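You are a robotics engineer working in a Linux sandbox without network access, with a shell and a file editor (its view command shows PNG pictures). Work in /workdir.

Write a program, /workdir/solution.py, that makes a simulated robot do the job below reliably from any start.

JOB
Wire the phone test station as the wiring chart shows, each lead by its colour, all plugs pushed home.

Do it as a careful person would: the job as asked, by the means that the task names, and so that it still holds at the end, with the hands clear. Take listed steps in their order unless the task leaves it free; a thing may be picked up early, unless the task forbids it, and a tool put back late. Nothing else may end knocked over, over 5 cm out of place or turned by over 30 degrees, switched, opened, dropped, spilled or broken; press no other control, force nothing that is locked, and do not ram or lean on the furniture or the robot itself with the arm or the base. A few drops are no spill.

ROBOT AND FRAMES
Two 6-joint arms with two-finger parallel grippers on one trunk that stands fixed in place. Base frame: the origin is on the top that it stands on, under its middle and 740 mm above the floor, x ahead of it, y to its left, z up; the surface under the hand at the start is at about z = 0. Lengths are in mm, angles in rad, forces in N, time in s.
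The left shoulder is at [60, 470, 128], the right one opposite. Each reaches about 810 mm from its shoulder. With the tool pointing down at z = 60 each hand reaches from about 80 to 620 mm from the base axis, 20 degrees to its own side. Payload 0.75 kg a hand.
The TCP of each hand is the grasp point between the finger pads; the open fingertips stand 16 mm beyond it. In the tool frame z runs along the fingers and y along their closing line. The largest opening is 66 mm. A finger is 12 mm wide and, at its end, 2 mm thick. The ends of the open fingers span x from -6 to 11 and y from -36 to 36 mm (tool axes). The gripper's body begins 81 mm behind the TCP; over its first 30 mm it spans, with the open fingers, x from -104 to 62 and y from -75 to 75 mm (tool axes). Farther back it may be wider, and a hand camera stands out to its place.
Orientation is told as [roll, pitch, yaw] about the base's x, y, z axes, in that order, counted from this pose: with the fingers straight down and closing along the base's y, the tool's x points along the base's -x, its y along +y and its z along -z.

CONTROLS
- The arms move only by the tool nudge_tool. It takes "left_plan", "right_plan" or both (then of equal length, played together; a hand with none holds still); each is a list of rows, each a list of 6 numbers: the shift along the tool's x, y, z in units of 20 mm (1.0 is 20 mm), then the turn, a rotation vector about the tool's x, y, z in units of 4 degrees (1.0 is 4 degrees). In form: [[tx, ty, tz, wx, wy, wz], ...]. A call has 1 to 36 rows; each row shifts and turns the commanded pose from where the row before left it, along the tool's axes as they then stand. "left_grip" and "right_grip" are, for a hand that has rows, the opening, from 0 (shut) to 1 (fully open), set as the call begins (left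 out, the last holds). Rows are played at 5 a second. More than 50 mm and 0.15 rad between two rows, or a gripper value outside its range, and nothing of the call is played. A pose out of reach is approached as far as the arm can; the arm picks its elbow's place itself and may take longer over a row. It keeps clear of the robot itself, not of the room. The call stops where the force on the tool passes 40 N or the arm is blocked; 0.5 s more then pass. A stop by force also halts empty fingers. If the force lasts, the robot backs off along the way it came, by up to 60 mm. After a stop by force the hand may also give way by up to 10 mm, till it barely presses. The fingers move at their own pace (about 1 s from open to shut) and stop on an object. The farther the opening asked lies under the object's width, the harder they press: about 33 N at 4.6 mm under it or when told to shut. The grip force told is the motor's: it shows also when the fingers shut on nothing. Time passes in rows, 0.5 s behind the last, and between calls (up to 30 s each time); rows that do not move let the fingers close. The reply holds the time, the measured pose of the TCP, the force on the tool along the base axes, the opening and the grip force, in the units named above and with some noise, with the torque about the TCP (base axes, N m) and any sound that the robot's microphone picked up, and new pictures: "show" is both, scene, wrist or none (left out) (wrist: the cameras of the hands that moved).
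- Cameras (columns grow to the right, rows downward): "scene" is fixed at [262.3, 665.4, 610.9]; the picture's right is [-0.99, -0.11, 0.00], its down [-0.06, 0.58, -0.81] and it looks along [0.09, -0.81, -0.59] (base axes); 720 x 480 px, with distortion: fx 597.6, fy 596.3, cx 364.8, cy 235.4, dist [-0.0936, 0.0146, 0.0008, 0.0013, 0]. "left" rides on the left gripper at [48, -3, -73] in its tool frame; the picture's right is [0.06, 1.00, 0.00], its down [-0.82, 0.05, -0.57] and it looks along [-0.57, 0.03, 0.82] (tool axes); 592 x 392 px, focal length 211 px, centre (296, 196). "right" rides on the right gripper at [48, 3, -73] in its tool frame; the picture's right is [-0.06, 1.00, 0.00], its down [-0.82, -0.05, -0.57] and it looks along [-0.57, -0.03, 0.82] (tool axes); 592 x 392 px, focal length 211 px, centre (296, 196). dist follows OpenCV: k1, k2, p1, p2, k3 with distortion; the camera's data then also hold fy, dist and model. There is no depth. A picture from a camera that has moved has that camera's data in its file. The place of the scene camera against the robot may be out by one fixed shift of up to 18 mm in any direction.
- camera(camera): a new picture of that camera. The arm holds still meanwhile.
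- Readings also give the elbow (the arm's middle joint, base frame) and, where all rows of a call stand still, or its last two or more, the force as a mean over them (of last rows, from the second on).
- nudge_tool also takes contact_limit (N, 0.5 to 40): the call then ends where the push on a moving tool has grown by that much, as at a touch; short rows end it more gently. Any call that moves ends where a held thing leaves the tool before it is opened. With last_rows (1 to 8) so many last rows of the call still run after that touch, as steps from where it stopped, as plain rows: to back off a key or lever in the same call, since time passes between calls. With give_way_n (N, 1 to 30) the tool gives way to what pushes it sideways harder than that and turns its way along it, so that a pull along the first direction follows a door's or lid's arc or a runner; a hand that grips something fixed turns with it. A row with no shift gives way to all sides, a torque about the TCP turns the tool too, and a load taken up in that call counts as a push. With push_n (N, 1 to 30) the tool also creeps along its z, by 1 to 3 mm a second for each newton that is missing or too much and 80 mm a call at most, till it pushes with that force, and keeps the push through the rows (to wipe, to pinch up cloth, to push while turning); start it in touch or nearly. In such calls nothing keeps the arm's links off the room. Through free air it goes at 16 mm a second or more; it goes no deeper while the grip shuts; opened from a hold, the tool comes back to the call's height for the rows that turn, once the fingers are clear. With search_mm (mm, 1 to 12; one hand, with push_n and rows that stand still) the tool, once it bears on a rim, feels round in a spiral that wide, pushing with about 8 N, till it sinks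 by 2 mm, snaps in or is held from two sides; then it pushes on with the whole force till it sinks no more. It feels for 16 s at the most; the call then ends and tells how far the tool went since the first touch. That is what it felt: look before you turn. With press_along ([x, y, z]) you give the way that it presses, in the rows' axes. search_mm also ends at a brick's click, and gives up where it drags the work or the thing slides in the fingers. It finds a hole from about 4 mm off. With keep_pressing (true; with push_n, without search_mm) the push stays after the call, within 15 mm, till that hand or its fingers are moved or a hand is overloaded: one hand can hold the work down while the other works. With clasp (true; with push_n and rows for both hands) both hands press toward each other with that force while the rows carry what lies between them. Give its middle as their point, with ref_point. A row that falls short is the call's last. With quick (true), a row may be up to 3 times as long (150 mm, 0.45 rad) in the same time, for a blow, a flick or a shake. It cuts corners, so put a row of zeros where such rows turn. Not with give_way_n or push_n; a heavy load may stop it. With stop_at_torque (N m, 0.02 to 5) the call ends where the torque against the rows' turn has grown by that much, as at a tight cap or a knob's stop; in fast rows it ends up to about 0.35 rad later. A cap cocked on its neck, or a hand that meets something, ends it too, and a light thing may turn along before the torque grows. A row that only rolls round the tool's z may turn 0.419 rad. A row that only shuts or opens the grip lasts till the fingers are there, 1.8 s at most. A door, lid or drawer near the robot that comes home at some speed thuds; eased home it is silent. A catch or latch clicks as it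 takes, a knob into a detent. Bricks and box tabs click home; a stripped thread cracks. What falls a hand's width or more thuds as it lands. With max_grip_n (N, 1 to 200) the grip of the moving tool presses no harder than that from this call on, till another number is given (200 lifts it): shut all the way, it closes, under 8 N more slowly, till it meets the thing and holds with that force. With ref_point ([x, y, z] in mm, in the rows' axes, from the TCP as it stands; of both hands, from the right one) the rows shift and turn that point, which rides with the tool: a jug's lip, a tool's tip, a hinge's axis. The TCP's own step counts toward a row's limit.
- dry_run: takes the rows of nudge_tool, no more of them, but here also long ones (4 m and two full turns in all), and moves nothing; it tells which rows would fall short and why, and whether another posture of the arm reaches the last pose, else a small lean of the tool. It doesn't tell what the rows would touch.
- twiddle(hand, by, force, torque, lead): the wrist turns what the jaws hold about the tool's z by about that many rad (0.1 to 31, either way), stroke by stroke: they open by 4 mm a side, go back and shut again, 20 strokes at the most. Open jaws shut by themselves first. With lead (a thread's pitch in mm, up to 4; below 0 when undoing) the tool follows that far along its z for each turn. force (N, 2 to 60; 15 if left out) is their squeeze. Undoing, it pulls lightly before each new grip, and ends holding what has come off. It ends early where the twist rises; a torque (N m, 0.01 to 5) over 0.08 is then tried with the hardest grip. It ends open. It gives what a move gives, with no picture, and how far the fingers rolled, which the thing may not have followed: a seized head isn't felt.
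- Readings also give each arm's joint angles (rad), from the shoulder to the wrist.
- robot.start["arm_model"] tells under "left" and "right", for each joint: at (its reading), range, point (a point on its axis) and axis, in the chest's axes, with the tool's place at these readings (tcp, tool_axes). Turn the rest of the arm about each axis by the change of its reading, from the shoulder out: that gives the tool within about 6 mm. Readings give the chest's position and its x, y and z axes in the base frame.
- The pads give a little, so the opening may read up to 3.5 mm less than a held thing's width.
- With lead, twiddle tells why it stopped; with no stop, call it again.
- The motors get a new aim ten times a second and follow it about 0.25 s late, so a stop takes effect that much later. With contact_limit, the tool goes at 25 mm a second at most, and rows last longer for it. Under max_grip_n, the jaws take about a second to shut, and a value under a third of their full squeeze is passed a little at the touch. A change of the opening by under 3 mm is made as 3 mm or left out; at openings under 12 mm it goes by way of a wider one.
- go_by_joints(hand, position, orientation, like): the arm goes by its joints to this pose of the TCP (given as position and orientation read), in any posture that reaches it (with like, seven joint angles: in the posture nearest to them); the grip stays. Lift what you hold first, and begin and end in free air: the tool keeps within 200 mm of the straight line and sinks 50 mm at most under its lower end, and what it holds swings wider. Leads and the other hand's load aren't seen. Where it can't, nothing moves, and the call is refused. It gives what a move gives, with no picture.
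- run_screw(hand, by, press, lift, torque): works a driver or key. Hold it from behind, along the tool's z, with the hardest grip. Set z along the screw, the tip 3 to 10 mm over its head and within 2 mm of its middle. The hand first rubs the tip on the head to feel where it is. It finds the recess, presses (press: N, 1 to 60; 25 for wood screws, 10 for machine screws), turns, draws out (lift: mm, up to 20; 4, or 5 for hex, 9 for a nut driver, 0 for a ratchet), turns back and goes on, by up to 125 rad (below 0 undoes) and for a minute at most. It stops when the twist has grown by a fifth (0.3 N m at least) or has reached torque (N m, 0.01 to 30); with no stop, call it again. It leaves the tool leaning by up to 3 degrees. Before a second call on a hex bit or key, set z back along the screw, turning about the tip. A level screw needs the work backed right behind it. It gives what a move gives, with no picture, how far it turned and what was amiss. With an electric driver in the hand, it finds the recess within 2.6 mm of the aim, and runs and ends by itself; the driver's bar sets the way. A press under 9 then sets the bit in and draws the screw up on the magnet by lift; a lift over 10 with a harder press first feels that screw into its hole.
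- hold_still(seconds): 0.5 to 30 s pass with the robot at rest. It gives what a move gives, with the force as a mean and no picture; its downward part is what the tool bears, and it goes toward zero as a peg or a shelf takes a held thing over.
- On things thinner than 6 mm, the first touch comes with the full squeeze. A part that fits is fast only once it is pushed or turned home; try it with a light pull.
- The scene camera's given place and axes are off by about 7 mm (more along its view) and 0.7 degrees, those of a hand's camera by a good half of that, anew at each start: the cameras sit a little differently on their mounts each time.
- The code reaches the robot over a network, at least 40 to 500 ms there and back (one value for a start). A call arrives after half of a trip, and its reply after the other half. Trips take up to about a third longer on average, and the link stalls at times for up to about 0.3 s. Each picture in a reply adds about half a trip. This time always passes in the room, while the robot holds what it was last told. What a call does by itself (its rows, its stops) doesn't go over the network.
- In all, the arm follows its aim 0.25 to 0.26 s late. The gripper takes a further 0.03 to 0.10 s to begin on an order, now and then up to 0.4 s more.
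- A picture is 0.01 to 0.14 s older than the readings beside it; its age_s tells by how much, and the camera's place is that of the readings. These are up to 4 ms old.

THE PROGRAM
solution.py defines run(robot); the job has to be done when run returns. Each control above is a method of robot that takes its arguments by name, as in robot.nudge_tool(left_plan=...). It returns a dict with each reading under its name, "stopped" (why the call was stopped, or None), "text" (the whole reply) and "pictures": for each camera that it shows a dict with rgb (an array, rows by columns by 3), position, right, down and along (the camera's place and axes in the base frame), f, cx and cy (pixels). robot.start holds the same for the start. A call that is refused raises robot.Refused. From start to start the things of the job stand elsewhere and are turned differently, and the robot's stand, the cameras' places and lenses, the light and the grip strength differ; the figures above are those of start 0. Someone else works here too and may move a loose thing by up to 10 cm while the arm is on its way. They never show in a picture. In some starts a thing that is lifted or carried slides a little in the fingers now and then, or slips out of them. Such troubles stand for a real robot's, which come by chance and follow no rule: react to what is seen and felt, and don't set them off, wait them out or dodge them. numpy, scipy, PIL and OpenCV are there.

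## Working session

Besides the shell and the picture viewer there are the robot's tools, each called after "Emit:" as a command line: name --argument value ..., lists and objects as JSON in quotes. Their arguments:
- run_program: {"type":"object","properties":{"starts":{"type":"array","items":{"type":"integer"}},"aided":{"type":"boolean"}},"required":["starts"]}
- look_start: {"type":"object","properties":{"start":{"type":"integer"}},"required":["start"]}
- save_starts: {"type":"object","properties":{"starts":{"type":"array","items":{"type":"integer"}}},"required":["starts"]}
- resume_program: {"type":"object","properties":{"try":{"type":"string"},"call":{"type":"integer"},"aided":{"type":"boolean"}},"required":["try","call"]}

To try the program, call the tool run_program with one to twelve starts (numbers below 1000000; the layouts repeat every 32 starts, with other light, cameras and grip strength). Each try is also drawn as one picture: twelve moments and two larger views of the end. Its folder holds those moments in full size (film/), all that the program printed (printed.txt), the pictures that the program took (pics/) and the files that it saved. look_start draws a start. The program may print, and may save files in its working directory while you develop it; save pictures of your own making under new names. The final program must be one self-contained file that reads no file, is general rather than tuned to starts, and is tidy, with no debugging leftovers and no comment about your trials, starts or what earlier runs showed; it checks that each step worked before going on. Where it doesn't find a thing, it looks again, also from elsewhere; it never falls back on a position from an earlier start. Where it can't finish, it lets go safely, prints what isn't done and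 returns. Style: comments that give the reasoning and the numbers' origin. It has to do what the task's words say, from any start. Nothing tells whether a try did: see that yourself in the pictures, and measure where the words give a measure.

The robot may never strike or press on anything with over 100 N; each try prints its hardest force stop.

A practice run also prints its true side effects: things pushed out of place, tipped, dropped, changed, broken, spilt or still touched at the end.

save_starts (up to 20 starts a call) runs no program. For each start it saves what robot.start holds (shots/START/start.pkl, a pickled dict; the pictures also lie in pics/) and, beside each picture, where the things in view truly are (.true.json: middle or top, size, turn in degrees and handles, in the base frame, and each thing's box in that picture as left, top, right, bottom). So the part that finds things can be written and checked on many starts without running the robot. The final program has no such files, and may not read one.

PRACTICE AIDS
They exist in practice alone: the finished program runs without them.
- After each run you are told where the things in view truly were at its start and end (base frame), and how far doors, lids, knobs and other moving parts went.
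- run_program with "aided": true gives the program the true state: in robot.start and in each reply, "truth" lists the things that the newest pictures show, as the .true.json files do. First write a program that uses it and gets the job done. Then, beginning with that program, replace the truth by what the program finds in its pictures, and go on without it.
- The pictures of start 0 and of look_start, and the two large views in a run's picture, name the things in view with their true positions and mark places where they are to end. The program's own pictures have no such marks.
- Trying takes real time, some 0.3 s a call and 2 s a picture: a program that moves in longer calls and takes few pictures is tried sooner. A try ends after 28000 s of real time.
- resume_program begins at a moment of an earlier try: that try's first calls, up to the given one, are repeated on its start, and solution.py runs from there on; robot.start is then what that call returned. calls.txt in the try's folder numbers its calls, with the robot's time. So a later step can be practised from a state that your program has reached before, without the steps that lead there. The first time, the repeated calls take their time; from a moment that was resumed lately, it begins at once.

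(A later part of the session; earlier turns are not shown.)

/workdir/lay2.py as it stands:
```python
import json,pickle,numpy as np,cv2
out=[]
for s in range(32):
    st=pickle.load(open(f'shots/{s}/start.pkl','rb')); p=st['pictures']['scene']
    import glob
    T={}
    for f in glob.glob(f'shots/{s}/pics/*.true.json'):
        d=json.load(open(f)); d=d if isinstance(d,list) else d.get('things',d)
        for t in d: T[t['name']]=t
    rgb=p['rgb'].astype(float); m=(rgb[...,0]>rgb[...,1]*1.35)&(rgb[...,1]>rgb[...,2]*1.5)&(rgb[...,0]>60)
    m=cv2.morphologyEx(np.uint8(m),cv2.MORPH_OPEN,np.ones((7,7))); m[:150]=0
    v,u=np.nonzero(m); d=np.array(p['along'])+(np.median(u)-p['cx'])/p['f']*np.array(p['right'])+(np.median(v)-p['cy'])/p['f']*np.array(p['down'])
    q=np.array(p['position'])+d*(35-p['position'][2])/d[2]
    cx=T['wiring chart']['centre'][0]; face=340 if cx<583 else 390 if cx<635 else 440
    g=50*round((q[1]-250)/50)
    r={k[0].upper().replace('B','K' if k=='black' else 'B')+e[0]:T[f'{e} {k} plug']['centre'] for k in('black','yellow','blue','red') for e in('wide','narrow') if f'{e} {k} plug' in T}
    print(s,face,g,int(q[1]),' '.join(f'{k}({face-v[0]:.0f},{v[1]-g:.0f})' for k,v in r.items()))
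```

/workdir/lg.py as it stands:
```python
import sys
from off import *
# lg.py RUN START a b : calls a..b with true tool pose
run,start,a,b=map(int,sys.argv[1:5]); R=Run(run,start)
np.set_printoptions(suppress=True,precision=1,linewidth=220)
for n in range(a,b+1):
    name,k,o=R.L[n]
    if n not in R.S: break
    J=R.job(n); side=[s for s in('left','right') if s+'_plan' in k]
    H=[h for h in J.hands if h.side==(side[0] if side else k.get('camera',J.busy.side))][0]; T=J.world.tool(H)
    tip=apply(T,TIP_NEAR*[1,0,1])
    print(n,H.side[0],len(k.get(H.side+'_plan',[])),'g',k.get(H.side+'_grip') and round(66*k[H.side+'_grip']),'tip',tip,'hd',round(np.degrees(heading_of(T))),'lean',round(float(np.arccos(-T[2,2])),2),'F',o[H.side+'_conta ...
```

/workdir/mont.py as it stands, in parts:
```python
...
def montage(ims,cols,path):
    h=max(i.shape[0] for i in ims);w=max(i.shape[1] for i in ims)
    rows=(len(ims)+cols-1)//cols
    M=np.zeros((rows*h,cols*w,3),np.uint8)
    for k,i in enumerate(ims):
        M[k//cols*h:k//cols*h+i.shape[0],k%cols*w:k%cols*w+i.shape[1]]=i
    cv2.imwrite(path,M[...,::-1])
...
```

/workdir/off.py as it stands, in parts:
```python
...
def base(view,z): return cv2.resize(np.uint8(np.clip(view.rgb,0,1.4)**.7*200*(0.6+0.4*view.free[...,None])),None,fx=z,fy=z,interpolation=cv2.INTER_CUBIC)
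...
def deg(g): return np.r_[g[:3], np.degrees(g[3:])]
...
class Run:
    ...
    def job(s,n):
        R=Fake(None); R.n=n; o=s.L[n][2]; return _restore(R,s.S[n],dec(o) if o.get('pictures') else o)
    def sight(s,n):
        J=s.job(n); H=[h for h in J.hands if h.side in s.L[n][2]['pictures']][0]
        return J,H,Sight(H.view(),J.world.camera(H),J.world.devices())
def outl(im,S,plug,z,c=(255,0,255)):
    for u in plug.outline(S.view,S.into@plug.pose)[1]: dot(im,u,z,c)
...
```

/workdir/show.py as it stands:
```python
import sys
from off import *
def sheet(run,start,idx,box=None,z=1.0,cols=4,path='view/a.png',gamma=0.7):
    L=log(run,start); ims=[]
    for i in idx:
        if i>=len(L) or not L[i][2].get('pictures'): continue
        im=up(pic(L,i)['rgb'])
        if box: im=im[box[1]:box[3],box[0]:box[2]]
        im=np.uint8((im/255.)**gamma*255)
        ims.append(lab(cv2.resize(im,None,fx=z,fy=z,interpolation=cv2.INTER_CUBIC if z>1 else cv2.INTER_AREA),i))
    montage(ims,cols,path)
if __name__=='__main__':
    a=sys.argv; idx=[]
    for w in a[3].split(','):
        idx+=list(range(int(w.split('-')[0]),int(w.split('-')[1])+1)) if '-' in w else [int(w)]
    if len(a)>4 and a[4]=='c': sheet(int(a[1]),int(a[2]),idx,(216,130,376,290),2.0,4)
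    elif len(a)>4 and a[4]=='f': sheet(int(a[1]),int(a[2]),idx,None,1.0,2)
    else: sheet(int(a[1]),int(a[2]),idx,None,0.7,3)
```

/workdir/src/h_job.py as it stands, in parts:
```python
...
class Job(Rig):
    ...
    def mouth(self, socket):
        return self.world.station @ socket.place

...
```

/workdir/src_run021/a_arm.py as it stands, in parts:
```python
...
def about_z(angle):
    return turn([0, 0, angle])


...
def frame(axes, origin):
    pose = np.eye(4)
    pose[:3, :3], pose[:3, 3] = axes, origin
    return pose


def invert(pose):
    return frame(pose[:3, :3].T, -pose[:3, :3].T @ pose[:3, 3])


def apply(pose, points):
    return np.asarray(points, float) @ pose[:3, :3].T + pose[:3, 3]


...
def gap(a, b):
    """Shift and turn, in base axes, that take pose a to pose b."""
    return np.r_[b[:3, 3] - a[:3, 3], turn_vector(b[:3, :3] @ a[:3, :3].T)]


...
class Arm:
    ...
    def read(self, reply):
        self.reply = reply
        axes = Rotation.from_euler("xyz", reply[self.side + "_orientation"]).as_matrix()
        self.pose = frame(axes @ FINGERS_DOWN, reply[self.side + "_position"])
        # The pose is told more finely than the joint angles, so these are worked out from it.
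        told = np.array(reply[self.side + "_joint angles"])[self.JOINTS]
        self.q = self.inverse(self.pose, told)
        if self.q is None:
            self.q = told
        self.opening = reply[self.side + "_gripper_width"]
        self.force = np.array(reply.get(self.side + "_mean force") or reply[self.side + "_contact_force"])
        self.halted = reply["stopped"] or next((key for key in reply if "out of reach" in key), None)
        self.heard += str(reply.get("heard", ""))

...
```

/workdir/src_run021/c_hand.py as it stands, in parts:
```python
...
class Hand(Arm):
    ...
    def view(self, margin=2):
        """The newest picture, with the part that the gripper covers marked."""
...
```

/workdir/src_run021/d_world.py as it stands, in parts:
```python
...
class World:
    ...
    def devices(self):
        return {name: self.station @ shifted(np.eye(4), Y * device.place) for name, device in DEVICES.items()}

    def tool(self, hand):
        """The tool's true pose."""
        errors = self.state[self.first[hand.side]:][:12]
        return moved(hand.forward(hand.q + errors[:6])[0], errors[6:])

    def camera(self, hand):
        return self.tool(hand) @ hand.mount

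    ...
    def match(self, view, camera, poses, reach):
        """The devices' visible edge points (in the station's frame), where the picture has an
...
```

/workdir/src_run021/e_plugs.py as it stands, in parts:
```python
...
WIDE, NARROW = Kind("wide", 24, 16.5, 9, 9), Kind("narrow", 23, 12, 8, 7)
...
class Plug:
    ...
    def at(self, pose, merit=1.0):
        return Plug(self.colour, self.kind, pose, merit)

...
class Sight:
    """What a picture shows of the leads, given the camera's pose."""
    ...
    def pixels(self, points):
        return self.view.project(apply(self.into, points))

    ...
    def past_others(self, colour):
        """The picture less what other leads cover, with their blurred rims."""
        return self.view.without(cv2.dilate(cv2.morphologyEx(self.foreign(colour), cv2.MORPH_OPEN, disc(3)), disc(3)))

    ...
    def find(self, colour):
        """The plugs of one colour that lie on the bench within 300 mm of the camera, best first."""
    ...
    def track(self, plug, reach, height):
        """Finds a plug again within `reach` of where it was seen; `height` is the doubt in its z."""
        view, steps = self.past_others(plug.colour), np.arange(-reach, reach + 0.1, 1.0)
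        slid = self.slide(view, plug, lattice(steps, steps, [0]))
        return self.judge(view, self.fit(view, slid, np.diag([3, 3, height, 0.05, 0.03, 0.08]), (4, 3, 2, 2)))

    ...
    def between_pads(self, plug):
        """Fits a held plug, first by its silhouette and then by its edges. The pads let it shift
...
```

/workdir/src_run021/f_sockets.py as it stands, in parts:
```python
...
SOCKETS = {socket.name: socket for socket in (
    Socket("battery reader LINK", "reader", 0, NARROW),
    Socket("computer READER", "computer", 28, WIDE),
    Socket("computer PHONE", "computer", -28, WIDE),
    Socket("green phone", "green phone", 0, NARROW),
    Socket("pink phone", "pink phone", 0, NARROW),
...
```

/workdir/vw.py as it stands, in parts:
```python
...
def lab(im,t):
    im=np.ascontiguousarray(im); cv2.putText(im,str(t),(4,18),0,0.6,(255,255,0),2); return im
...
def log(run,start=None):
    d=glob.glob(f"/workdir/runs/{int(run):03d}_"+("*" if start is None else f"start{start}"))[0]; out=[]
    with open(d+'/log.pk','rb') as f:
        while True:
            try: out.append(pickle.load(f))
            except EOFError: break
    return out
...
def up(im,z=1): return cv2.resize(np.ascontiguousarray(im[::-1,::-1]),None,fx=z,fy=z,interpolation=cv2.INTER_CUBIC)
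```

```bash
cd /workdir && awk '/^172 black/{f=1} /^273 blue/{exit} f{print}' runs/021_start3/notes.txt | grep -v "saw\|look" | cut -c1-130; awk '/^inspect 327/{f=1} f{print}' runs/021_start3/notes.txt | grep -v "saw\|look" | cut -c1-130 | head -22
```

```text
172 black computer PHONE [253.  53.] 24 merit 0.93 crossed 5 ('left', 0.5) 
   pull 6
   hover 173 0.93 [ 0.4 -0.2 -0.  -1.5  1.6  0. ] (141, 169)
   close 176 0.62 [-0.  -0.1 -0.6 -0.8  0.2 -0.1]
   down [ 0.6  0.2 -0.2] [ 0.2 -0.2  1.9]
   down [ 0.5  0.2 -0.5] [-1.2  0.4  3.8]
   shut 180 15.8 [ 0.6  0.8 -0.6] [-1.6  1.1  5.2]
   free 181 260 0.0
   held 182 0.78 [  3.1   0.1   1.9  -0.  -11.4  -0.1] rough 1095 [ 2.9  1.5 -7.8]
   socket 183 0.71 (27, 32) [-0.   0.   0.5]
   socket 184 0.68 (37, 45) [ 0.  -0.  -0.3]
   peck (0, 0)
      nose [-3.1 -1.3 -0.4]
      nose [-2.6 -1.5  0.4]
      nose [-3.1  0.5 -0.4]
      load 188 [4.6 0.4 1.8] [-4.  -0.3 -1.2] None
      wiggle [5.1 0.3 1.7] [-6.2  0.   0.1] None
      push 9 [5.4 0.3 1.7] [-12.8   4.6   4.2]  None
      push 13 [5.7 0.5 1.4] [-15.8   4.2   3.7]  None
      push 17 [6.  0.5 1.4] [-20.    4.5   3.4]  None
      push 21 [6.7 0.6 1.5] [-24.6   3.9   2. ]  None
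      push 25 [7.2 0.6 1.1] [-29.    4.9   3.3]  None
      push 29 [ 7.5 -0.1  1.3] [ 1.7 -0.3 -2.9]  stopped in row 4 (left hand): the arm was blocked; the comma
   press 196  [ 7.5 -0.1  1.3] [ 0.9 -1.1 -0.5]
   peck (0, 0)
      nose [-3.1  0.   0.3]
      load 199 [4.3 0.8 0.7] [-5.8  0.2 -1. ] None
      wiggle [5.  0.4 0.9] [-3.7  0.7 -0.1] None
      push 9 [5.4 0.5 0.8] [-12.    4.1   2.1]  None
      push 13 [5.7 0.6 0.6] [-15.6   4.    2.3]  None
      push 17 [6.5 0.8 0.7] [-20.7   5.3   1.3]  None
      push 21 [7.4 0.5 0.6] [-26.1   3.2   2.1]  None
      push 25 [7.6 0.5 0.6] [-28.8   3.1   1.1]  None
      push 29 [9.8 0.1 0.2] [ 2.1  0.  -1.6]  stopped in row 4 (left hand): the arm was blocked; the comma
   press 207  [9.7 0.1 0.1] [ 1.  -0.6 -4.5]
214 red green phone [ 239. -257.] -8 merit 0.81 crossed 76 ('right', 0.5) 
   pull 6
   hover 215 0.91 [-1.2  0.8  0.   0.7 -0.1 -0.1] (87, 98)
   close 218 0.96 [-1.3 -0.5 -0.   0.6  0.1 -0. ]
   down [ 0.9 -0.   1.3] [-1.  -0.4  6.4]
   shut 221 11.8 [ 1.2 -0.4  1. ] [-1.  -0.7  8.2]
   free 222 165 0.0
   held 223 1.0 [-0.7 -0.  -0.5  0.   3.9 -0.4] rough 751 [-0.7 -0.5  3.4]
   socket 224 0.94 (47, 55) [-0.   0.1  0.3]
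   socket 225 0.81 (40, 75) None
   peck (0, 0)
      nose [-4.2  2.   1.7]
      nose [-3.4 -0.1 -0.9]
      nose [-3.8  0.5  0. ]
      load 229 [-3.   2.5 -0.1] [-9.3 -2.9  3.3] None
      wiggle [-2.9  3.7  0.7] [-7.4  0.4  3.4] None
   press 231  [-3.   2.6  0.6] [-1.2 -1.  -0.7]
   peck (0, 0)
      nose [-4.4 -0.  -0.8]
      nose [-4.2  0.1 -0.8]
      nose [-3.5  0.7 -0.9]
      nose [-2.7 -1.  -1.9]
      nose [-4.1 -0.8 -2.1]
   peck (0, 1.1)
      nose [-3.1  2.5  2.7]
      nose [-4.  -0.6 -2.4]
      nose [-4.1 -0.2 -1.9]
      nose [-3.8  0.2 -2. ]
      nose [-3.7 -0.1 -2. ]
      load 243 [-1.9  0.8 -1.9] [-10.9  -4.7   0.1] None
      wiggle [-1.4  0.7 -2. ] [-11.5  -5.6   0.8] None
      push 9 [-1.3  0.7 -1.9] [-12.6  -3.4  -3.6]  None
      push 13 [-0.9  0.8 -1.9] [-16.3  -3.5  -0.9]  None
      push 17 [-0.1  0.6 -2. ] [-21.3  -3.    0.3]  None
      push 21 [-0.6  0.5 -2. ] [ 0.3  0.1 -0.3]  stopped in row 3 (right hand): the arm was blocked; the comm
      push 25 [-0.5  0.5 -2. ] [0.7 1.  0.5]  stopped in row 5 (right hand): the arm was blocked; the comm
      push 29 [-0.5  0.5 -2. ] [ 0.4 -0.6 -0.1]  stopped in row 5 (right hand): the arm was blocked; the comm
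   press 251  [-0.6  0.5 -2. ] [-1.3 -2.7 -4.7]
   peck (0, -1.1)
      nose [-2.8  3.7  3.3]
      nose [-3.3  0.9  1.8]
      nose [-2.6  2.6  3.4]
      nose [-3.  -0.4  1.4]
      nose [-3.6  0.2  1.5]
      load 259 [-2.2  1.4  1.4] [-11.9  -5.6   2.6] None
      wiggle [-2.   1.3  1.3] [-13.3  -3.9   6.3] None
      push 9 [-2.   1.3  1.3] [-14.7  -6.7   2.5]  None
      push 13 [-1.8  1.2  1.2] [-20.2  -7.2   3.7]  None
      push 17 [-2.1  1.   1.3] [-0.3  0.1  1.7]  stopped in row 4 (right hand): the arm was blocked; the comm
      push 21 [-2.   1.   1.3] [-0.1  0.2  1.6]  stopped in row 5 (right hand): the arm was blocked; the comm
      push 25 [0.5 0.1 1.6] [0.4 0.6 0.1]  stopped in row 5 (right hand): the arm was blocked; the comm
      push 29 [0.9 0.1 1.5] [ 0.9 -0.2  1.8]  stopped in row 5 (right hand): the arm was blocked; the comm
   press 267  [0.9 0.1 1.5] [-1.  -2.2 -0.1]
inspect 327 computer PHONE 0.77 2.9 4 0.9457524 (91, 123)
inspect 328 computer PHONE 0.62 2.0 3 0.99978256 (79, 118)
inspect 329 green phone 0.99 4.4 6 0.9602539 (118, 174)
inspect 330 green phone 1.0 4.2 5 0.9687841 (107, 148)
inspect 331 green phone 0.99 4.2 7 0.9091981 (110, 143)
   hover 332 0.92 [-0.4  0.2  0.1  0.5 -0.6  1.1] (211, 239)
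   close 335 0.91 [-0.5  0.1  0.3  0.5 -1.2  0.2]
   shut 338 11.5 [ 0.4 -0.6 -0. ] [-1.4  0.3  3.1]
      push 8 [ 2.1 -0.1 -0. ] [-8.1 -1.2  4.3]  None
      push 16 [1.8 0.3 0.1] [-17.   -0.3   3.6]  None
      push 22 [2.  0.7 0.1] [-23.1   0.2   2.7]  None
      push 27 [ 4.9  0.3 -0.1] [ 3.  -1.7 -0.6] snap stopped in row 3 (left hand): the arm was blocked; the comma
inspect 347 pink phone 0.77 -0.5 0 0.9634853 (124, 164)
inspect 348 meter OUT 0.95 0.9 -1 0.99896187 (111, 131)
inspect 349 meter IN 0.88 1.1 1 1.0 (103, 110)
inspect 350 charger POWER 0.83 1.8 1 0.9998721 (77, 90)
inspect 352 battery reader LINK 0.74 1.3 1 1.0 (126, 136)
inspect 353 computer READER 0.94 0.8 0 0.9994752 (69, 89)
inspect 354 computer PHONE 0.7 0.5 4 0.9540527 (83, 121)
inspect 355 green phone 1.0 1.7 6 0.98620725 (121, 172)
inspect 357 pink phone 0.92 0.6 0 0.9524865 (130, 164)
inspect 358 meter OUT 0.96 1.0 -1 0.9992971 (114, 137)
```

```bash
cd /workdir && cat > hv.py <<'E'
import sys
from off import *
# hv.py RUN START n.. : in-hand fits
R=Run(int(sys.argv[1]),int(sys.argv[2])); ims=[]
for n in map(int,sys.argv[3:]):
    J0=R.job(n-1); J,H,S=R.sight(n); tool=J.world.tool(H); S=Sight(H.view(1),J.world.camera(H),J.world.devices())
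    prior=J0.held.at(tool@J0.held.pose); p=S.between_pads(prior); z=5
    print(n,round(p.merit,2),deg(gap(np.eye(4),invert(prior.pose)@p.pose)))
    for q in (None,p):
        im=base(S.view,z)
        if q: outl(im,S,prior,z,(0,255,0)); outl(im,S,q,z)
        u=np.int32(S.pixels(prior.middle)*z); ims.append(lab(up(im[u[1]-200:u[1]+200,u[0]-160:u[0]+160]),n))
montage(ims,4,'view/a.png')
E
python3 hv.py 21 3 182; cp view/a.png view/b.png; python3 show.py 21 3 172,214,223,225,329,355
```

```text
182 0.78 [  3.11   0.07   1.9   -0.   -11.46  -0.11]
```

View /workdir/view/b.png

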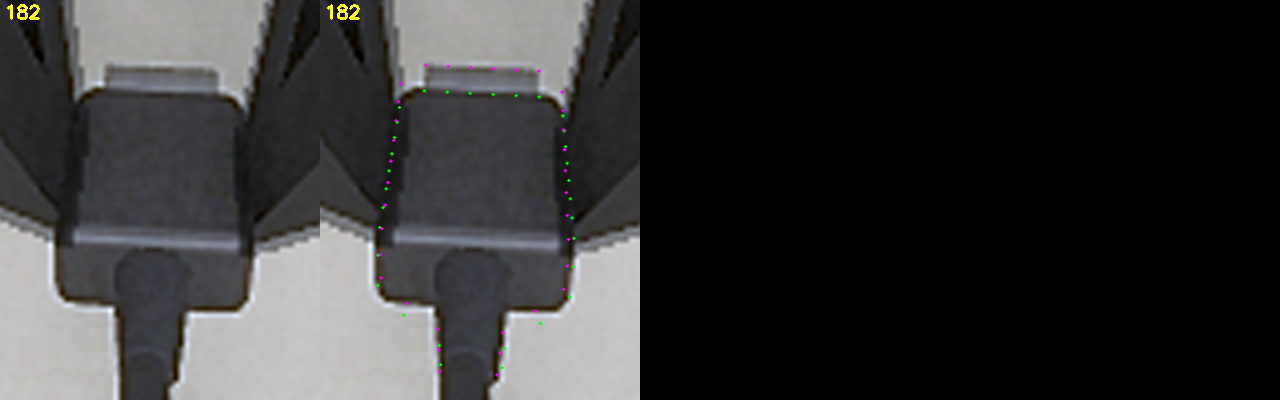

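View /workdir/view/a.png

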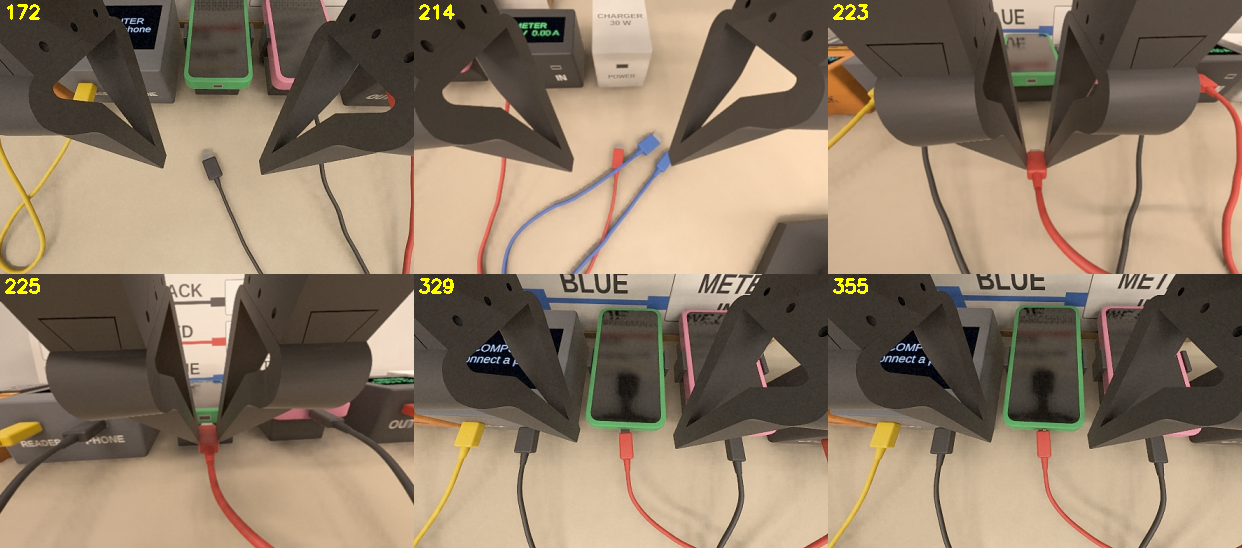

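```bash
cd /workdir && awk '/^185 black/{f=1} /^228 blue/{exit} f{print}' runs/021_start11/notes.txt | grep "saw red\|look" | cut -c1-100 | tr '\n' ';' | cut -c1-1200; echo; grep -A9 "^228 blue\|^403 blue" runs/021_start11/notes.txt | cut -c1-150; python3 show.py 21 11 44,210,228,272,297,373,403,457,546
```

```text
   look 209 right [ 231. -230.] (95, 114);      saw red wide [ 239. -239.] -17 0.73;   look 211 left [235.  52.] (102, 106);   look 212 left [277.   9.] (109, 123);   look 213 left [277. 159.] (78, 107);   look 214 left [157.   9.] (76, 81);   look 215 left [157. 159.] (51, 56);   look 217 right [ 277. -141.] (104, 115);      saw red narrow [ 240. -238.] -15 0.86;   look 218 right [ 240. -238.] (86, 108);      saw red wide [ 239. -239.] -18 0.77;   look 219 right [ 157. -141.] (58, 68);   look 221 left [277. 309.] (105, 121);   look 222 left [157. 309.] (53, 54);   look 224 right [ 277. -291.] (66, 66);      saw red narrow [ 240. -237.] -12 0.89;   look 225 right [ 240. -237.] (95, 110);      saw red wide [ 239. -239.] -18 0.75;   look 226 right [ 157. -291.] (38, 41);      saw red narrow [ 240. -237.] -13 0.87;   look 227 right [ 240. -237.] (93, 106);      saw red wide [ 239. -239.] -18 0.77;   look 228 right [ 260. -268.] (91, 98);

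228 blue charger POWER [ 243. -258.] -37 merit 0.51 crossed 142 ('right', 0.5) 
   pull 6
   hover 229 0.83 [-1.1  1.   0.1  0.5  0.6 -1. ] (41, 45)
   close 232 0.88 [-0.6  0.5  0.2  0.6  0.5  0.6]
   down [0.4 1.7 6.8] [-6.6 -4.  21.7]
   down [5.4 2.8 7.5] [-0.6 -0.4  1.1]
   down [5.7 3.5 7.3] [-0.2 -0.2  0.7]
   shut 238 16.0 [7.1 4.6 6.4] [-0.7 -0.7  5. ]
   free 239 273 0.0
   held 240 0.47 [ -6.5  -0.2  -0.2   0.2 -24.   -0.6] rough 1106 [ -7.2  -0.9 -23.1]
--
403 blue charger POWER [ 325. -150.] 8 merit 0.8 crossed 267 ('right', 0.5) 
   pull 25
   hover 404 0.53 [ 0.7  0.6  0.1 -0.5  0.6 -1. ] (127, 164)
   close 407 0.64 [-0.1 -0.3 -0.  -2.5 -0.5 -2.6]
SETBACK 408 stopped in row 3 (right hand): the force on the tool passed its limit at 54 N (the readings are from after the stop); the commanded pose i
   look 411 right [ 325. -150.] (105, 126)
      saw blue wide [ 325. -160.] 16 0.8
411 blue charger POWER [ 325. -160.] 16 merit 0.8 crossed 121 ('right', 0.5) 
   shift grip right 0.05 [-40.   1.] 114.0 41
   spot [ 250. -240.] 0
```

View /workdir/view/a.png

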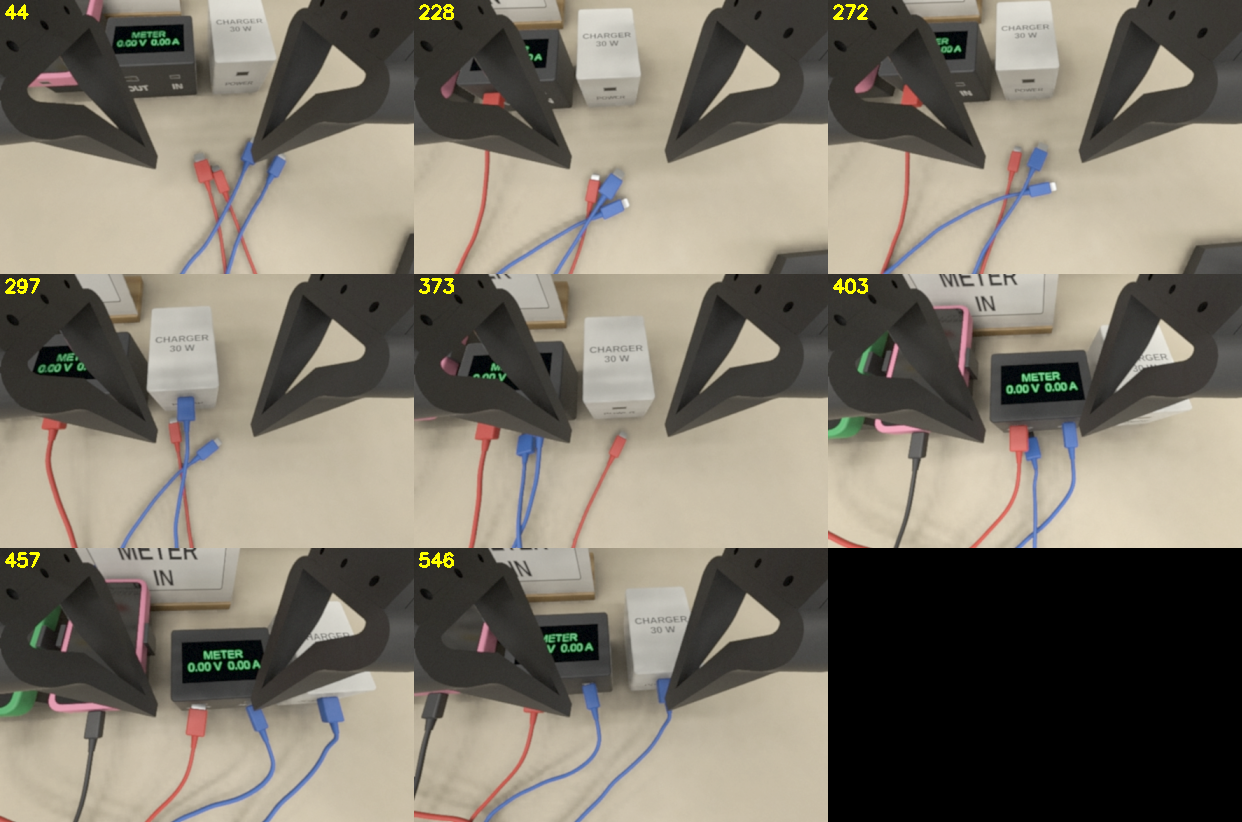

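```bash
cd /workdir && python3 - <<'E'
from off import *
L=log(21,11); last={}
for n in range(270,350):
    for t in L[n][2].get('truth') or []:
        if t['name'] in('wide blue plug',) and L[n][2].get('pictures'):
            v=[round(c) for c in t['centre']]+[round(t['yaw'])]
            if v!=last.get(t['name']): print(n,t['name'],v)
            last[t['name']]=v
R=Run(21,11); J,H,S=R.sight(218)
import types
view=S.past_others('red')
for p in S.find('red')[:3]: print(p.kind.name,p.middle,np.degrees(p.heading),p.merit)
p=S.find('red')[0]; ims=[]
for kind in (WIDE,NARROW):
    q=S.track(Plug('red',kind,frame(about_z(-.24),(251,-241,kind.height/2))),5,.3); print(kind.name,q.middle,q.merit)
    im=base(view,5); outl(im,S,q,5); u=np.int32(S.pixels(q.middle)*5); ims.append(up(im[u[1]-150:u[1]+150,u[0]-150:u[0]+150]))
montage(ims,4,'view/b.png')
E
python3 lg.py 21 11 297 322 | cut -c1-110; python3 show.py 21 11 298,301,304,306,309,314,320,321,328
```

```text
272 wide blue plug [260, -270, 6, 62]
281 wide blue plug [252, -263, 61, 62]
282 wide blue plug [239, -263, 43, 90]
283 wide blue plug [291, -266, 39, 90]
284 wide blue plug [312, -270, 37, 90]
296 wide blue plug [330, -265, 39, 90]
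304 wide blue plug [330, -265, 41, 90]
308 wide blue plug [329, -264, 38, 85]
315 wide blue plug [314, -209, 14, 107]
320 wide blue plug [305, -222, 6, 102]
328 wide blue plug [302, -223, 10, 100]
329 wide blue plug [269, -180, 10, 72]
330 wide blue plug [291, -176, 7, 83]
331 wide blue plug [303, -173, 8, 89]
347 wide blue plug [316, -159, 8, 102]
wide [ 239.3  -239.01    4.43] -17.57639957627289 0.7712926603853703
wide [ 239.34 -238.94    4.38] 0.7798755506820538
narrow [ 240.34 -237.23    4.06] 0.7226986477850005
297 r 5 g 66 tip [ 298.4 -279.7   76.1] hd 0 lean 0.3 F [0.2, -0.1, 1.1] w 65.7 0.1 P  
298 r 16 g 66 tip [ 295.8 -277.5   62.2] hd -56 lean 0.5 F [1.0, 0.6, 1.2] w 65.7 0.0 P  
299 r 5 g 2 tip [ 294.2 -279.9   53.1] hd -57 lean 0.5 F [0.4, 0.4, 1.2] w 3.0 0.0   
300 r 5 g None tip [ 296.5 -280.1   17.2] hd -56 lean 0.5 F [1.3, 1.2, 4.2] w 3.0 0.3   
301 r 3 g 24 tip [ 292.9 -281.6   14.9] hd -57 lean 0.5 F [-4.2, -1.3, 3.3] w 23.2 0.0 P  
302 r 3 g 35 tip [ 289.1 -283.4   14.3] hd -57 lean 0.51 F [-6.7, -1.9, 4.5] w 34.2 0.0   
303 r 5 g None tip [ 284.9 -280.1   65.7] hd -58 lean 0.5 F [-0.8, -0.7, -1.9] w 35.3 0.0   
304 r 16 g 66 tip [ 290.  -279.8   76.8] hd 0 lean 0.31 F [1.0, 0.7, 1.0] w 66.1 0.0 P  
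305 r 14 g 66 tip [ 306.1 -275.3   56.5] hd -50 lean 0.3 F [0.7, 0.2, 0.5] w 66.1 0.0 P  
306 r 5 g 2 tip [ 304.3 -275.    49.6] hd -50 lean 0.31 F [-0.3, 1.0, 0.3] w 2.3 0.1   
307 r 4 g None tip [ 306.1 -274.2   20.6] hd -50 lean 0.31 F [-2.6, -2.1, 8.4] w 1.9 0.1   
308 r 3 g 24 tip [ 298.5 -278.3   21.3] hd -50 lean 0.31 F [-13.4, -5.1, 11.7] w 21.7 0.0 P  
309 r 3 g None tip [ 299.4 -276.8   18.4] hd -47 lean 0.31 F [-20.4, -9.0, 27.8] w 20.5 0.0   
310 r 2 g None tip [ 298.3 -275.9   17. ] hd -47 lean 0.31 F [-20.5, -7.7, 22.1] w 20.5 0.2   
311 r 2 g None tip [ 296.5 -275.    10.1] hd -47 lean 0.3 F [-16.2, -2.7, 5.5] w 21.7 0.0   
312 r 4 g None tip [ 303.8 -275.6    0.5] hd -47 lean 0.3 F [-5.0, -0.7, 11.0] w 23.2 0.1  pop 
313 r 3 g None tip [ 305.  -275.3    0.5] hd -47 lean 0.31 F [-5.2, 0.8, 5.9] w 23.2 0.1   
314 r 5 g 0.0 tip [ 307.7 -275.3    0.5] hd -47 lean 0.31 F [-1.0, 0.0, -0.9] w 11.4 31.1   
315 r 6 g None tip [ 302.9 -272.3   53.6] hd -47 lean 0.32 F [0.7, -0.6, -1.7] w 11.4 31.1 P  
316 r 13 g None tip [ 264.6 -299.2   13.7] hd 0 lean 0.3 F [0.4, 0.4, 0.4] w 11.4 30.4   
317 r 3 g None tip [ 263.8 -299.8    0.7] hd 0 lean 0.3 F [0.6, -0.1, 0.1] w 11.4 31.3   
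318 r 3 g 23 tip [ 263.8 -304.4    0.8] hd 0 lean 0.29 F [-3.9, -7.0, 15.0] w 22.0 0.1   
319 r 5 g None tip [ 259.6 -305.4   56.5] hd -1 lean 0.29 F [-0.9, -0.5, -1.9] w 23.6 0.1   
320 r 10 g 66 tip [ 261.8 -299.    76.9] hd 0 lean 0.31 F [1.0, 0.0, 1.0] w 65.7 0.1 P  
321 r 14 g 66 tip [ 260.  -301.3   55.3] hd -34 lean 0.51 F [0.4, 1.8, 0.6] w 65.7 0.0 P  
322 r 5 g 2 tip [ 261.3 -299.7   50.4] hd -34 lean 0.5 F [-0.9, -0.5, 0.0] w 2.7 0.1   
```

View /workdir/view/b.png

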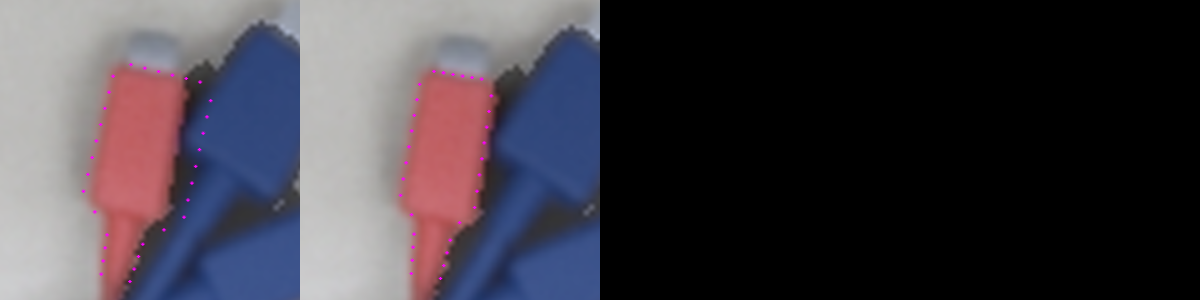

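```bash
cd /workdir && python3 - <<'E'
import glob,re,collections,numpy as np
np.set_printoptions(suppress=True,precision=1,linewidth=200)
out=collections.defaultdict(list); ok=collections.defaultdict(list); miss=[]
for d in sorted(glob.glob('runs/02[01]_start*')):
    cur=None
    for l in open(d+'/notes.txt'):
        m=re.match(r'inspect \d+ (.*?) (\d\.\d+) (-?\d+\.\d)',l)
        if m and float(m.group(2))>.6 and '021' in d: out[m.group(1)].append(float(m.group(3)))
        m=re.match(r'\d+ (\w+) (.*?) \[',l)
        if m: cur=m.group(2)
        m=re.match(r'\s+(load|wiggle) (?:\d+ )?\[(.*?)\] \[(.*?)\]',l)
        if m:
            v=np.array(m.group(2).split(),float); f=float(m.group(3).replace(',',' ').split()[0])
            if m.group(1)=='load': load=v; lf=f
            else: wig=v
        if l.startswith('   press'):
            if 'snap' in l: ok[cur].append(wig[0])
            else: miss.append((d[5:],cur,load,lf,np.hypot(*(wig-load)[1:]).round(1),re.search(r'\[.*?\]',l).group(0)))
for k in out: print(k,np.array(out[k]),'captured',np.array(ok[k]))
for m in miss: print(*m)
from off import *
F=[]
for run,ss in ((20,range(6)),(21,(0,2,3,4,9,11))):
  for s in ss:
    L=log(run,s)
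    for n in range(3,len(L)-1):
        k=L[n][1]
        for side in('left','right'):
            if abs((k.get(side+'_grip') or 0)-2/66)<1e-6: F.append([np.linalg.norm(L[n+j][2].get(side+'_mean force') or L[n+j][2][side+'_contact_force']) for j in(0,1,2)])
F=np.array(F); print(len(F)); print(np.sort(F,0)[[len(F)//2,-20,-12,-8,-6,-4,-2,-1]].T)
E
grep -B12 "SETBACK 57" runs/021_start2/notes.txt | cut -c1-120 | tail -8;  python3 lg.py 21 2 222 227 | cut -c1-120; python3 -c "
from off import *
L=log(21,2); print(L[226][2]['right_joint angles'],L[227][2]['right_joint angles'],[v for k,v in L[227][2].items() if 'reach' in k])"
```

```text
battery reader LINK [1.2 1.  1.1 1.  0.9 1.  1.  1.3 1.2 0.6] captured [ 1.7  0.5  1.4  2.4 -0.1  2.8  1.7  0.5  1.3  1.9 -0.3  0.2]
computer READER [0.8 0.8 0.9 0.9 0.9 0.6 0.6 0.8 0.8 0.9] captured [3.6 2.3 2.9 2.8 2.7 2.4 2.5 1.2 2.8 3.2 2.2 1.4]
green phone [-0.3  0.6  0.7  0.7  0.8  4.4  4.2  4.2  1.7  0.5  0.4] captured [-0.8  2.7  0.7  1.3  1.9  2.1  2.7 -1.1  0.1  1.5  2.8]
pink phone [ 0.8 -0.1  0.  -0.2  0.1 -0.4 -0.5  0.6  0.5  0.4] captured [2.7 0.6 2.7 1.9 2.1 1.8 1.5 1.1 1.9 0.8]
meter OUT [1.  1.  5.3 4.5 4.7 3.8 3.2 3.4 2.2 1.4 1.2 0.9 1.  0.7 0.7] captured [2.7 2.3 1.2 2.6 3.2 3.1 1.6 1.8 1.2 1.2 2.1 1.4]
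meter IN [1.3 1.2 4.4 3.8 3.9 2.7 2.2 2.3 2.5 2.1 2.1 1.2 1.1 1.1 1.2 0.7] captured [ 0.8  0.   1.1  0.9  2.2  1.4  1.4 -0.5  1.3  1.1  1.5  0.5]
charger POWER [1.8 1.6 1.6 1.6 1.9 1.8 1.8 1.9 1.5] captured [ 1.3  1.7  2.   4.2  1.7  2.6  1.3 -0.6 -1.9  1.5  1.8  1.8  1.6  1.6]
computer PHONE [0.5 0.7 0.5 0.6 0.6 2.9 2.  0.5 0.6 1. ] captured [2.3 2.2 3.5 1.9 1.9 2.4 2.2 3.8 2.2 2.4 2.9]
020_start0 green phone [-1.9  1.9  0.1] -10.3 1.7 [-1.6  3.6 -0.9]
020_start0 green phone [-1.9  1.7 -0.7] -11.1 0.8 [ 1.7  0.2 -0.4]
020_start1 battery reader LINK [-1.1 -1.1  0.3] -8.1 1.7 [-1.2 -2.8 -0.6]
020_start1 green phone [-0.6  0.5  0.7] -7.6 1.4 [-1.1  1.6  0.2]
020_start1 green phone [-0.7  0.2  0.7] -9.4 3.3 [-0.8  2.9 -0.5]
020_start1 green phone [-0.6  2.4  0.7] -8.9 3.9 [-0.6  2.5 -2.9]
020_start2 pink phone [ 9.1  0.4 -3.4] -6.5 0.1 [ 9.3  0.1 -3.4]
020_start2 pink phone [ 4.4 -2.2  2.4] -1.9 1.4 [ 4.4 -0.9  1.5]
020_start2 pink phone [ 4.5 -1.7  1.6] -1.9 1.5 [ 4.3 -0.5  1.6]
020_start2 pink phone [ 4.5 -0.7  2.4] -3.7 1.8 [ 3.4 -0.1  2. ]
020_start2 pink phone [ 4.4 -1.1  2.9] -1.3 1.5 [4.  0.6 2. ]
020_start2 pink phone [ 4.8 -1.7  1.2] -5.6 1.3 [ 4.9 -0.1  1. ]
020_start2 pink phone [ 4.6 -1.8  1.9] -4.5 2.8 [4.7 1.4 2.1]
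020_start2 pink phone [ 4.7 -1.9  1.6] -3.2 0.2 [ 4.2 -1.3  0.5]
020_start2 pink phone [ 4.9 -0.7  2.6] -5.4 1.2 [4.7 0.1 1. ]
020_start2 pink phone [ 4.7 -2.9  2.6] -2.6 3.1 [ 4.  -1.1  2.1]
020_start2 pink phone [ 4.7 -1.6  1.4] -4.8 0.1 [ 9.1 -0.3  0.2]
020_start2 charger POWER [ 1.7 -1.2  0.1] -9.5 1.4 [ 1.4 -0.5 -0.7]
020_start2 charger POWER [ 1.8 -1.1  1.1] -4.6 0.4 [ 4.2 -0.   0.3]
020_start2 charger POWER [ 1.7 -1.2  0.5] -9.6 1.1 [ 4.2 -0.1  0. ]
020_start3 computer PHONE [5.5 0.3 1.9] -4.2 0.1 [ 7.  -0.1  1.4]
020_start4 charger POWER [ 2.5 -1.3  0.6] -7.4 0.8 [ 4.9 -0.4  1.1]
020_start4 charger POWER [ 5.1 -1.9  2.7] -2.2 2.4 [5.1 0.2 3. ]
020_start4 charger POWER [ 5.1 -2.5  2.3] -2.1 1.9 [ 4.2 -0.9  1.6]
020_start4 charger POWER [ 4.9 -1.8  2.1] -4.7 1.9 [ 4.5 -0.4  0.5]
020_start4 charger POWER [ 3.7 -0.3  1.7] -5.8 2.9 [3.3 0.9 0.7]
020_start4 charger POWER [ 3.7 -0.8  1.1] -5.5 1.8 [3.4 0.2 0.6]
020_start4 charger POWER [ 3.8 -2.7  0.7] -5.9 2.7 [ 3.4  0.7 -0. ]
020_start4 charger POWER [ 3.7 -1.   2.1] -2.8 2.9 [2.9 1.9 2. ]
020_start4 charger POWER [ 3.8 -1.6  1.5] -5.1 1.0 [ 2.5 -1.8 -0.6]
020_start4 charger POWER [ 4.4 -1.6  1.3] -5.7 1.1 [ 9.2 -0.4 -0.2]
020_start5 computer PHONE [-0.3  1.4  0.1] -10.2 2.3 [ 2.1 -0.6  0.6]
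021_start0 green phone [-1.4  0.  -0.5] -10.6 0.4 [-0.2  1.9  0.1]
021_start0 green phone [ 0.4  0.3 -0.2] -9.7 0.3 [5.4 0.7 4.5]
021_start0 green phone [ 7.5 -1.9  2. ] -6.6 3.3 [ 7.5 -4.3 -0. ]
021_start3 computer PHONE [4.6 0.4 1.8] -4.0 0.1 [ 7.5 -0.1  1.3]
021_start3 computer PHONE [4.3 0.8 0.7] -5.8 0.4 [9.7 0.1 0.1]
021_start3 green phone [-3.   2.5 -0.1] -9.3 1.4 [-3.   2.6  0.6]
021_start3 green phone [-1.9  0.8 -1.9] -10.9 0.1 [-0.6  0.5 -2. ]
021_start3 green phone [-2.2  1.4  1.4] -11.9 0.1 [0.9 0.1 1.5]
021_start4 green phone [0.1 1.4 2.2] -8.1 1.4 [3.1 0.  1.3]
164
[[ 1.09  2.21  2.44  2.84  3.12  3.76  4.36  4.48]
 [ 1.37  1.87  2.    2.15  2.54  3.27  9.04 32.08]
 [ 0.91  1.17  1.3   1.84  1.87  2.63 17.17 21.3 ]]
   close 49 0.92 [ 0.1 -0.3 -0.8 -0.6 -0.6 -0.1]
   down [0.8 0.2 0.1] [-0.1  1.1  0.6]
   down [ 0.7  0.2 -0.1] [-7.8 -5.4 14.5]
   down [1.6 1.5 0.7] [-0.9 -1.1  0.2]
   shut 55 15.7 [3.5 4.  2.7] [-0.1 -0.4  0.3]
   free 56 258 0.0
   held 57 0.67 [-2.   0.1 -1.2 -0.1  7.5 -0.1] rough 1145 [-1.7 -1.1  6.4]
SETBACK 57 the plug sits too askew in the fingers
222 r 13 g 66 tip [ 208.7 -349.7   55.5] hd -24 lean 0.51 F [1.2, 0.2, 0.7] w 66.1 0.0 P  
223 r 5 g 2 tip [ 206.7 -345.9   52. ] hd -24 lean 0.5 F [-0.1, -0.3, -0.5] w 2.3 0.0   
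224 r 4 g None tip [ 208.1 -345.5   16.9] hd -24 lean 0.51 F [-0.6, -0.7, 1.2] w 2.3 0.0   
225 r 3 g 28 tip [ 207.4 -345.9   16.4] hd -24 lean 0.51 F [-1.5, 0.8, 0.7] w 28.4 0.1 P  
226 r 2 g None tip [ 206.  -345.8   12.2] hd -24 lean 0.5 F [0.5, 0.8, 1.5] w 28.4 0.0   
227 r 4 g None tip [ 205.9 -344.6    7.9] hd -24 lean 0.5 F [0.3, 0.7, 0.5] w 28.4 0.1   
[1.237, -0.258, 0.0, 2.693, -0.757, 0.915, 2.183] [1.237, -0.241, 0.0, 2.698, -0.77, 0.894, 2.194] ["row 2 (row 2: the arm would meet the robot's body; short by 4.0 mm and 0.0 rad)"]
```

```bash
cd /workdir && cat > ie.py <<'E'
from off import *
import re,sys,collections
np.set_printoptions(suppress=True,precision=1,linewidth=200)
LAY={int(l.split()[0]):(int(l.split()[1]),int(l.split()[2])) for l in open('lay2.txt')}
res=collections.defaultdict(list); mind=[]
for run in map(int,sys.argv[1:]):
  for d in sorted(glob.glob(f'runs/{run:03d}_start*')):
    s=int(d.split('start')[1]); R=Run(run,s); face,g=LAY[s%32]; last=None
    for l in open(d+'/notes.txt'):
        m=re.match(r'\d+ (\w+) (.*?) \[',l)
        if m: col,cur=m.group(1),m.group(2)
        m=re.match(r'   socket (\d+) .*?\((\d+), (\d+)\)',l)
        if m: last=int(m.group(1)),m.group(2),m.group(3)
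        if l.startswith('   press') and last:
            n=last[0]; J=R.job(n); H=J.busy; so=SOCKETS[cur]; p=J.held.at(J.world.tool(H)@J.held.pose)
            t=[t for t in R.L[n][2]['truth'] if t['name']==f'{p.kind.name} {col} plug']
            if t:
                est=apply(invert(J.mouth(so)),apply(p.pose,(-12.5 if p.kind is WIDE else -13,0,0)))
                nominal={'battery reader LINK':235,'computer READER':148,'computer PHONE':92,'green phone':0,'pink phone':-100,'meter OUT':-191,'meter IN':-239,'charger POWER':-315}[cur]
                true=np.array(t[0]['centre'])-(face+(2.5 if p.kind is WIDE else 2),g+nominal,40)
                res[cur].append((run,s,n,H.side[0],true-est,'snap' in l,last[1:]))
            last=None
    for n in R.S:
        for h in R.S[n]['hands']: mind.append((round(np.linalg.norm(apply(h['pose'],(0,0,-200))-h['points'][1])),run,s,n))
for k,v in res.items():
    e=np.array([r[4] for r in v]); print(k,'mean',e.mean(0),'sd',e.std(0),'fit',np.mean([int(r[6][0]) for r in v]).round(),' misses:',*[f'{r[0]}/{r[1]}{r[3]}{r[4]}' for r in v if not r[5]])
print(sorted(mind)[:40:4])
E
python3 lay2.py | cut -d' ' -f1-3 > lay2.txt; python3 ie.py 20 21
```

```text
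computer READER mean [ 0.7  8.4 -0.2] sd [ 0.7 27.8  0.5] fit 56.0  misses:
battery reader LINK mean [ 1.4  8.1 -0.8] sd [ 0.9 27.7  0.6] fit 41.0  misses: 20/1l[ 1.3  0.2 -0.7]
meter IN mean [ 2.   8.  -0.8] sd [ 0.7 27.8  0.4] fit 53.0  misses:
charger POWER mean [ 1.1 11.6  0.1] sd [ 2.4 32.5  1.9] fit 40.0  misses: 20/2r[-0.8  0.   0.7] 20/4r[-2.  50.1  3.4] 20/4r[-2.8 50.6  3.9] 20/4r[-3.5 50.9  3.9]
computer PHONE mean [0.1 7.8 0.3] sd [ 1.1 26.8  0.8] fit 51.0  misses: 20/3l[-2.1  0.1  2.1] 20/5l[ 0.5 51.5 -0.4] 21/3l[-1.8  0.4  1.4]
pink phone mean [ 7.  93.8 -0.2] sd [ 11.1 172.7   0.8] fit 55.0  misses: 20/2r[ 26.7 406.9   0.3] 20/2r[ 27.3 406.8   1.1] 20/2r[ 27.6 407.5   0.3]
meter OUT mean [ 1.1  7.8 -0.4] sd [ 0.8 27.8  0.6] fit 54.0  misses:
green phone mean [ 1.9  7.1 -1. ] sd [ 2.3 26.   1.5] fit 48.0  misses: 20/0r[ 2.5 -0.1 -2.2] 20/1r[ 1.   1.1 -0.2] 21/0r[ 8.9 -0.2 -4.7] 21/3r[ 3.4 -0.  -2.7] 21/4r[ 1.1 50.4  0.2]
[(174, 21, 2, 41), (183, 21, 4, 265), (188, 20, 3, 150), (190, 21, 2, 228), (193, 21, 2, 224), (194, 20, 1, 202), (195, 21, 3, 306), (196, 21, 2, 241), (196, 21, 3, 310), (199, 21, 2, 283)]
```

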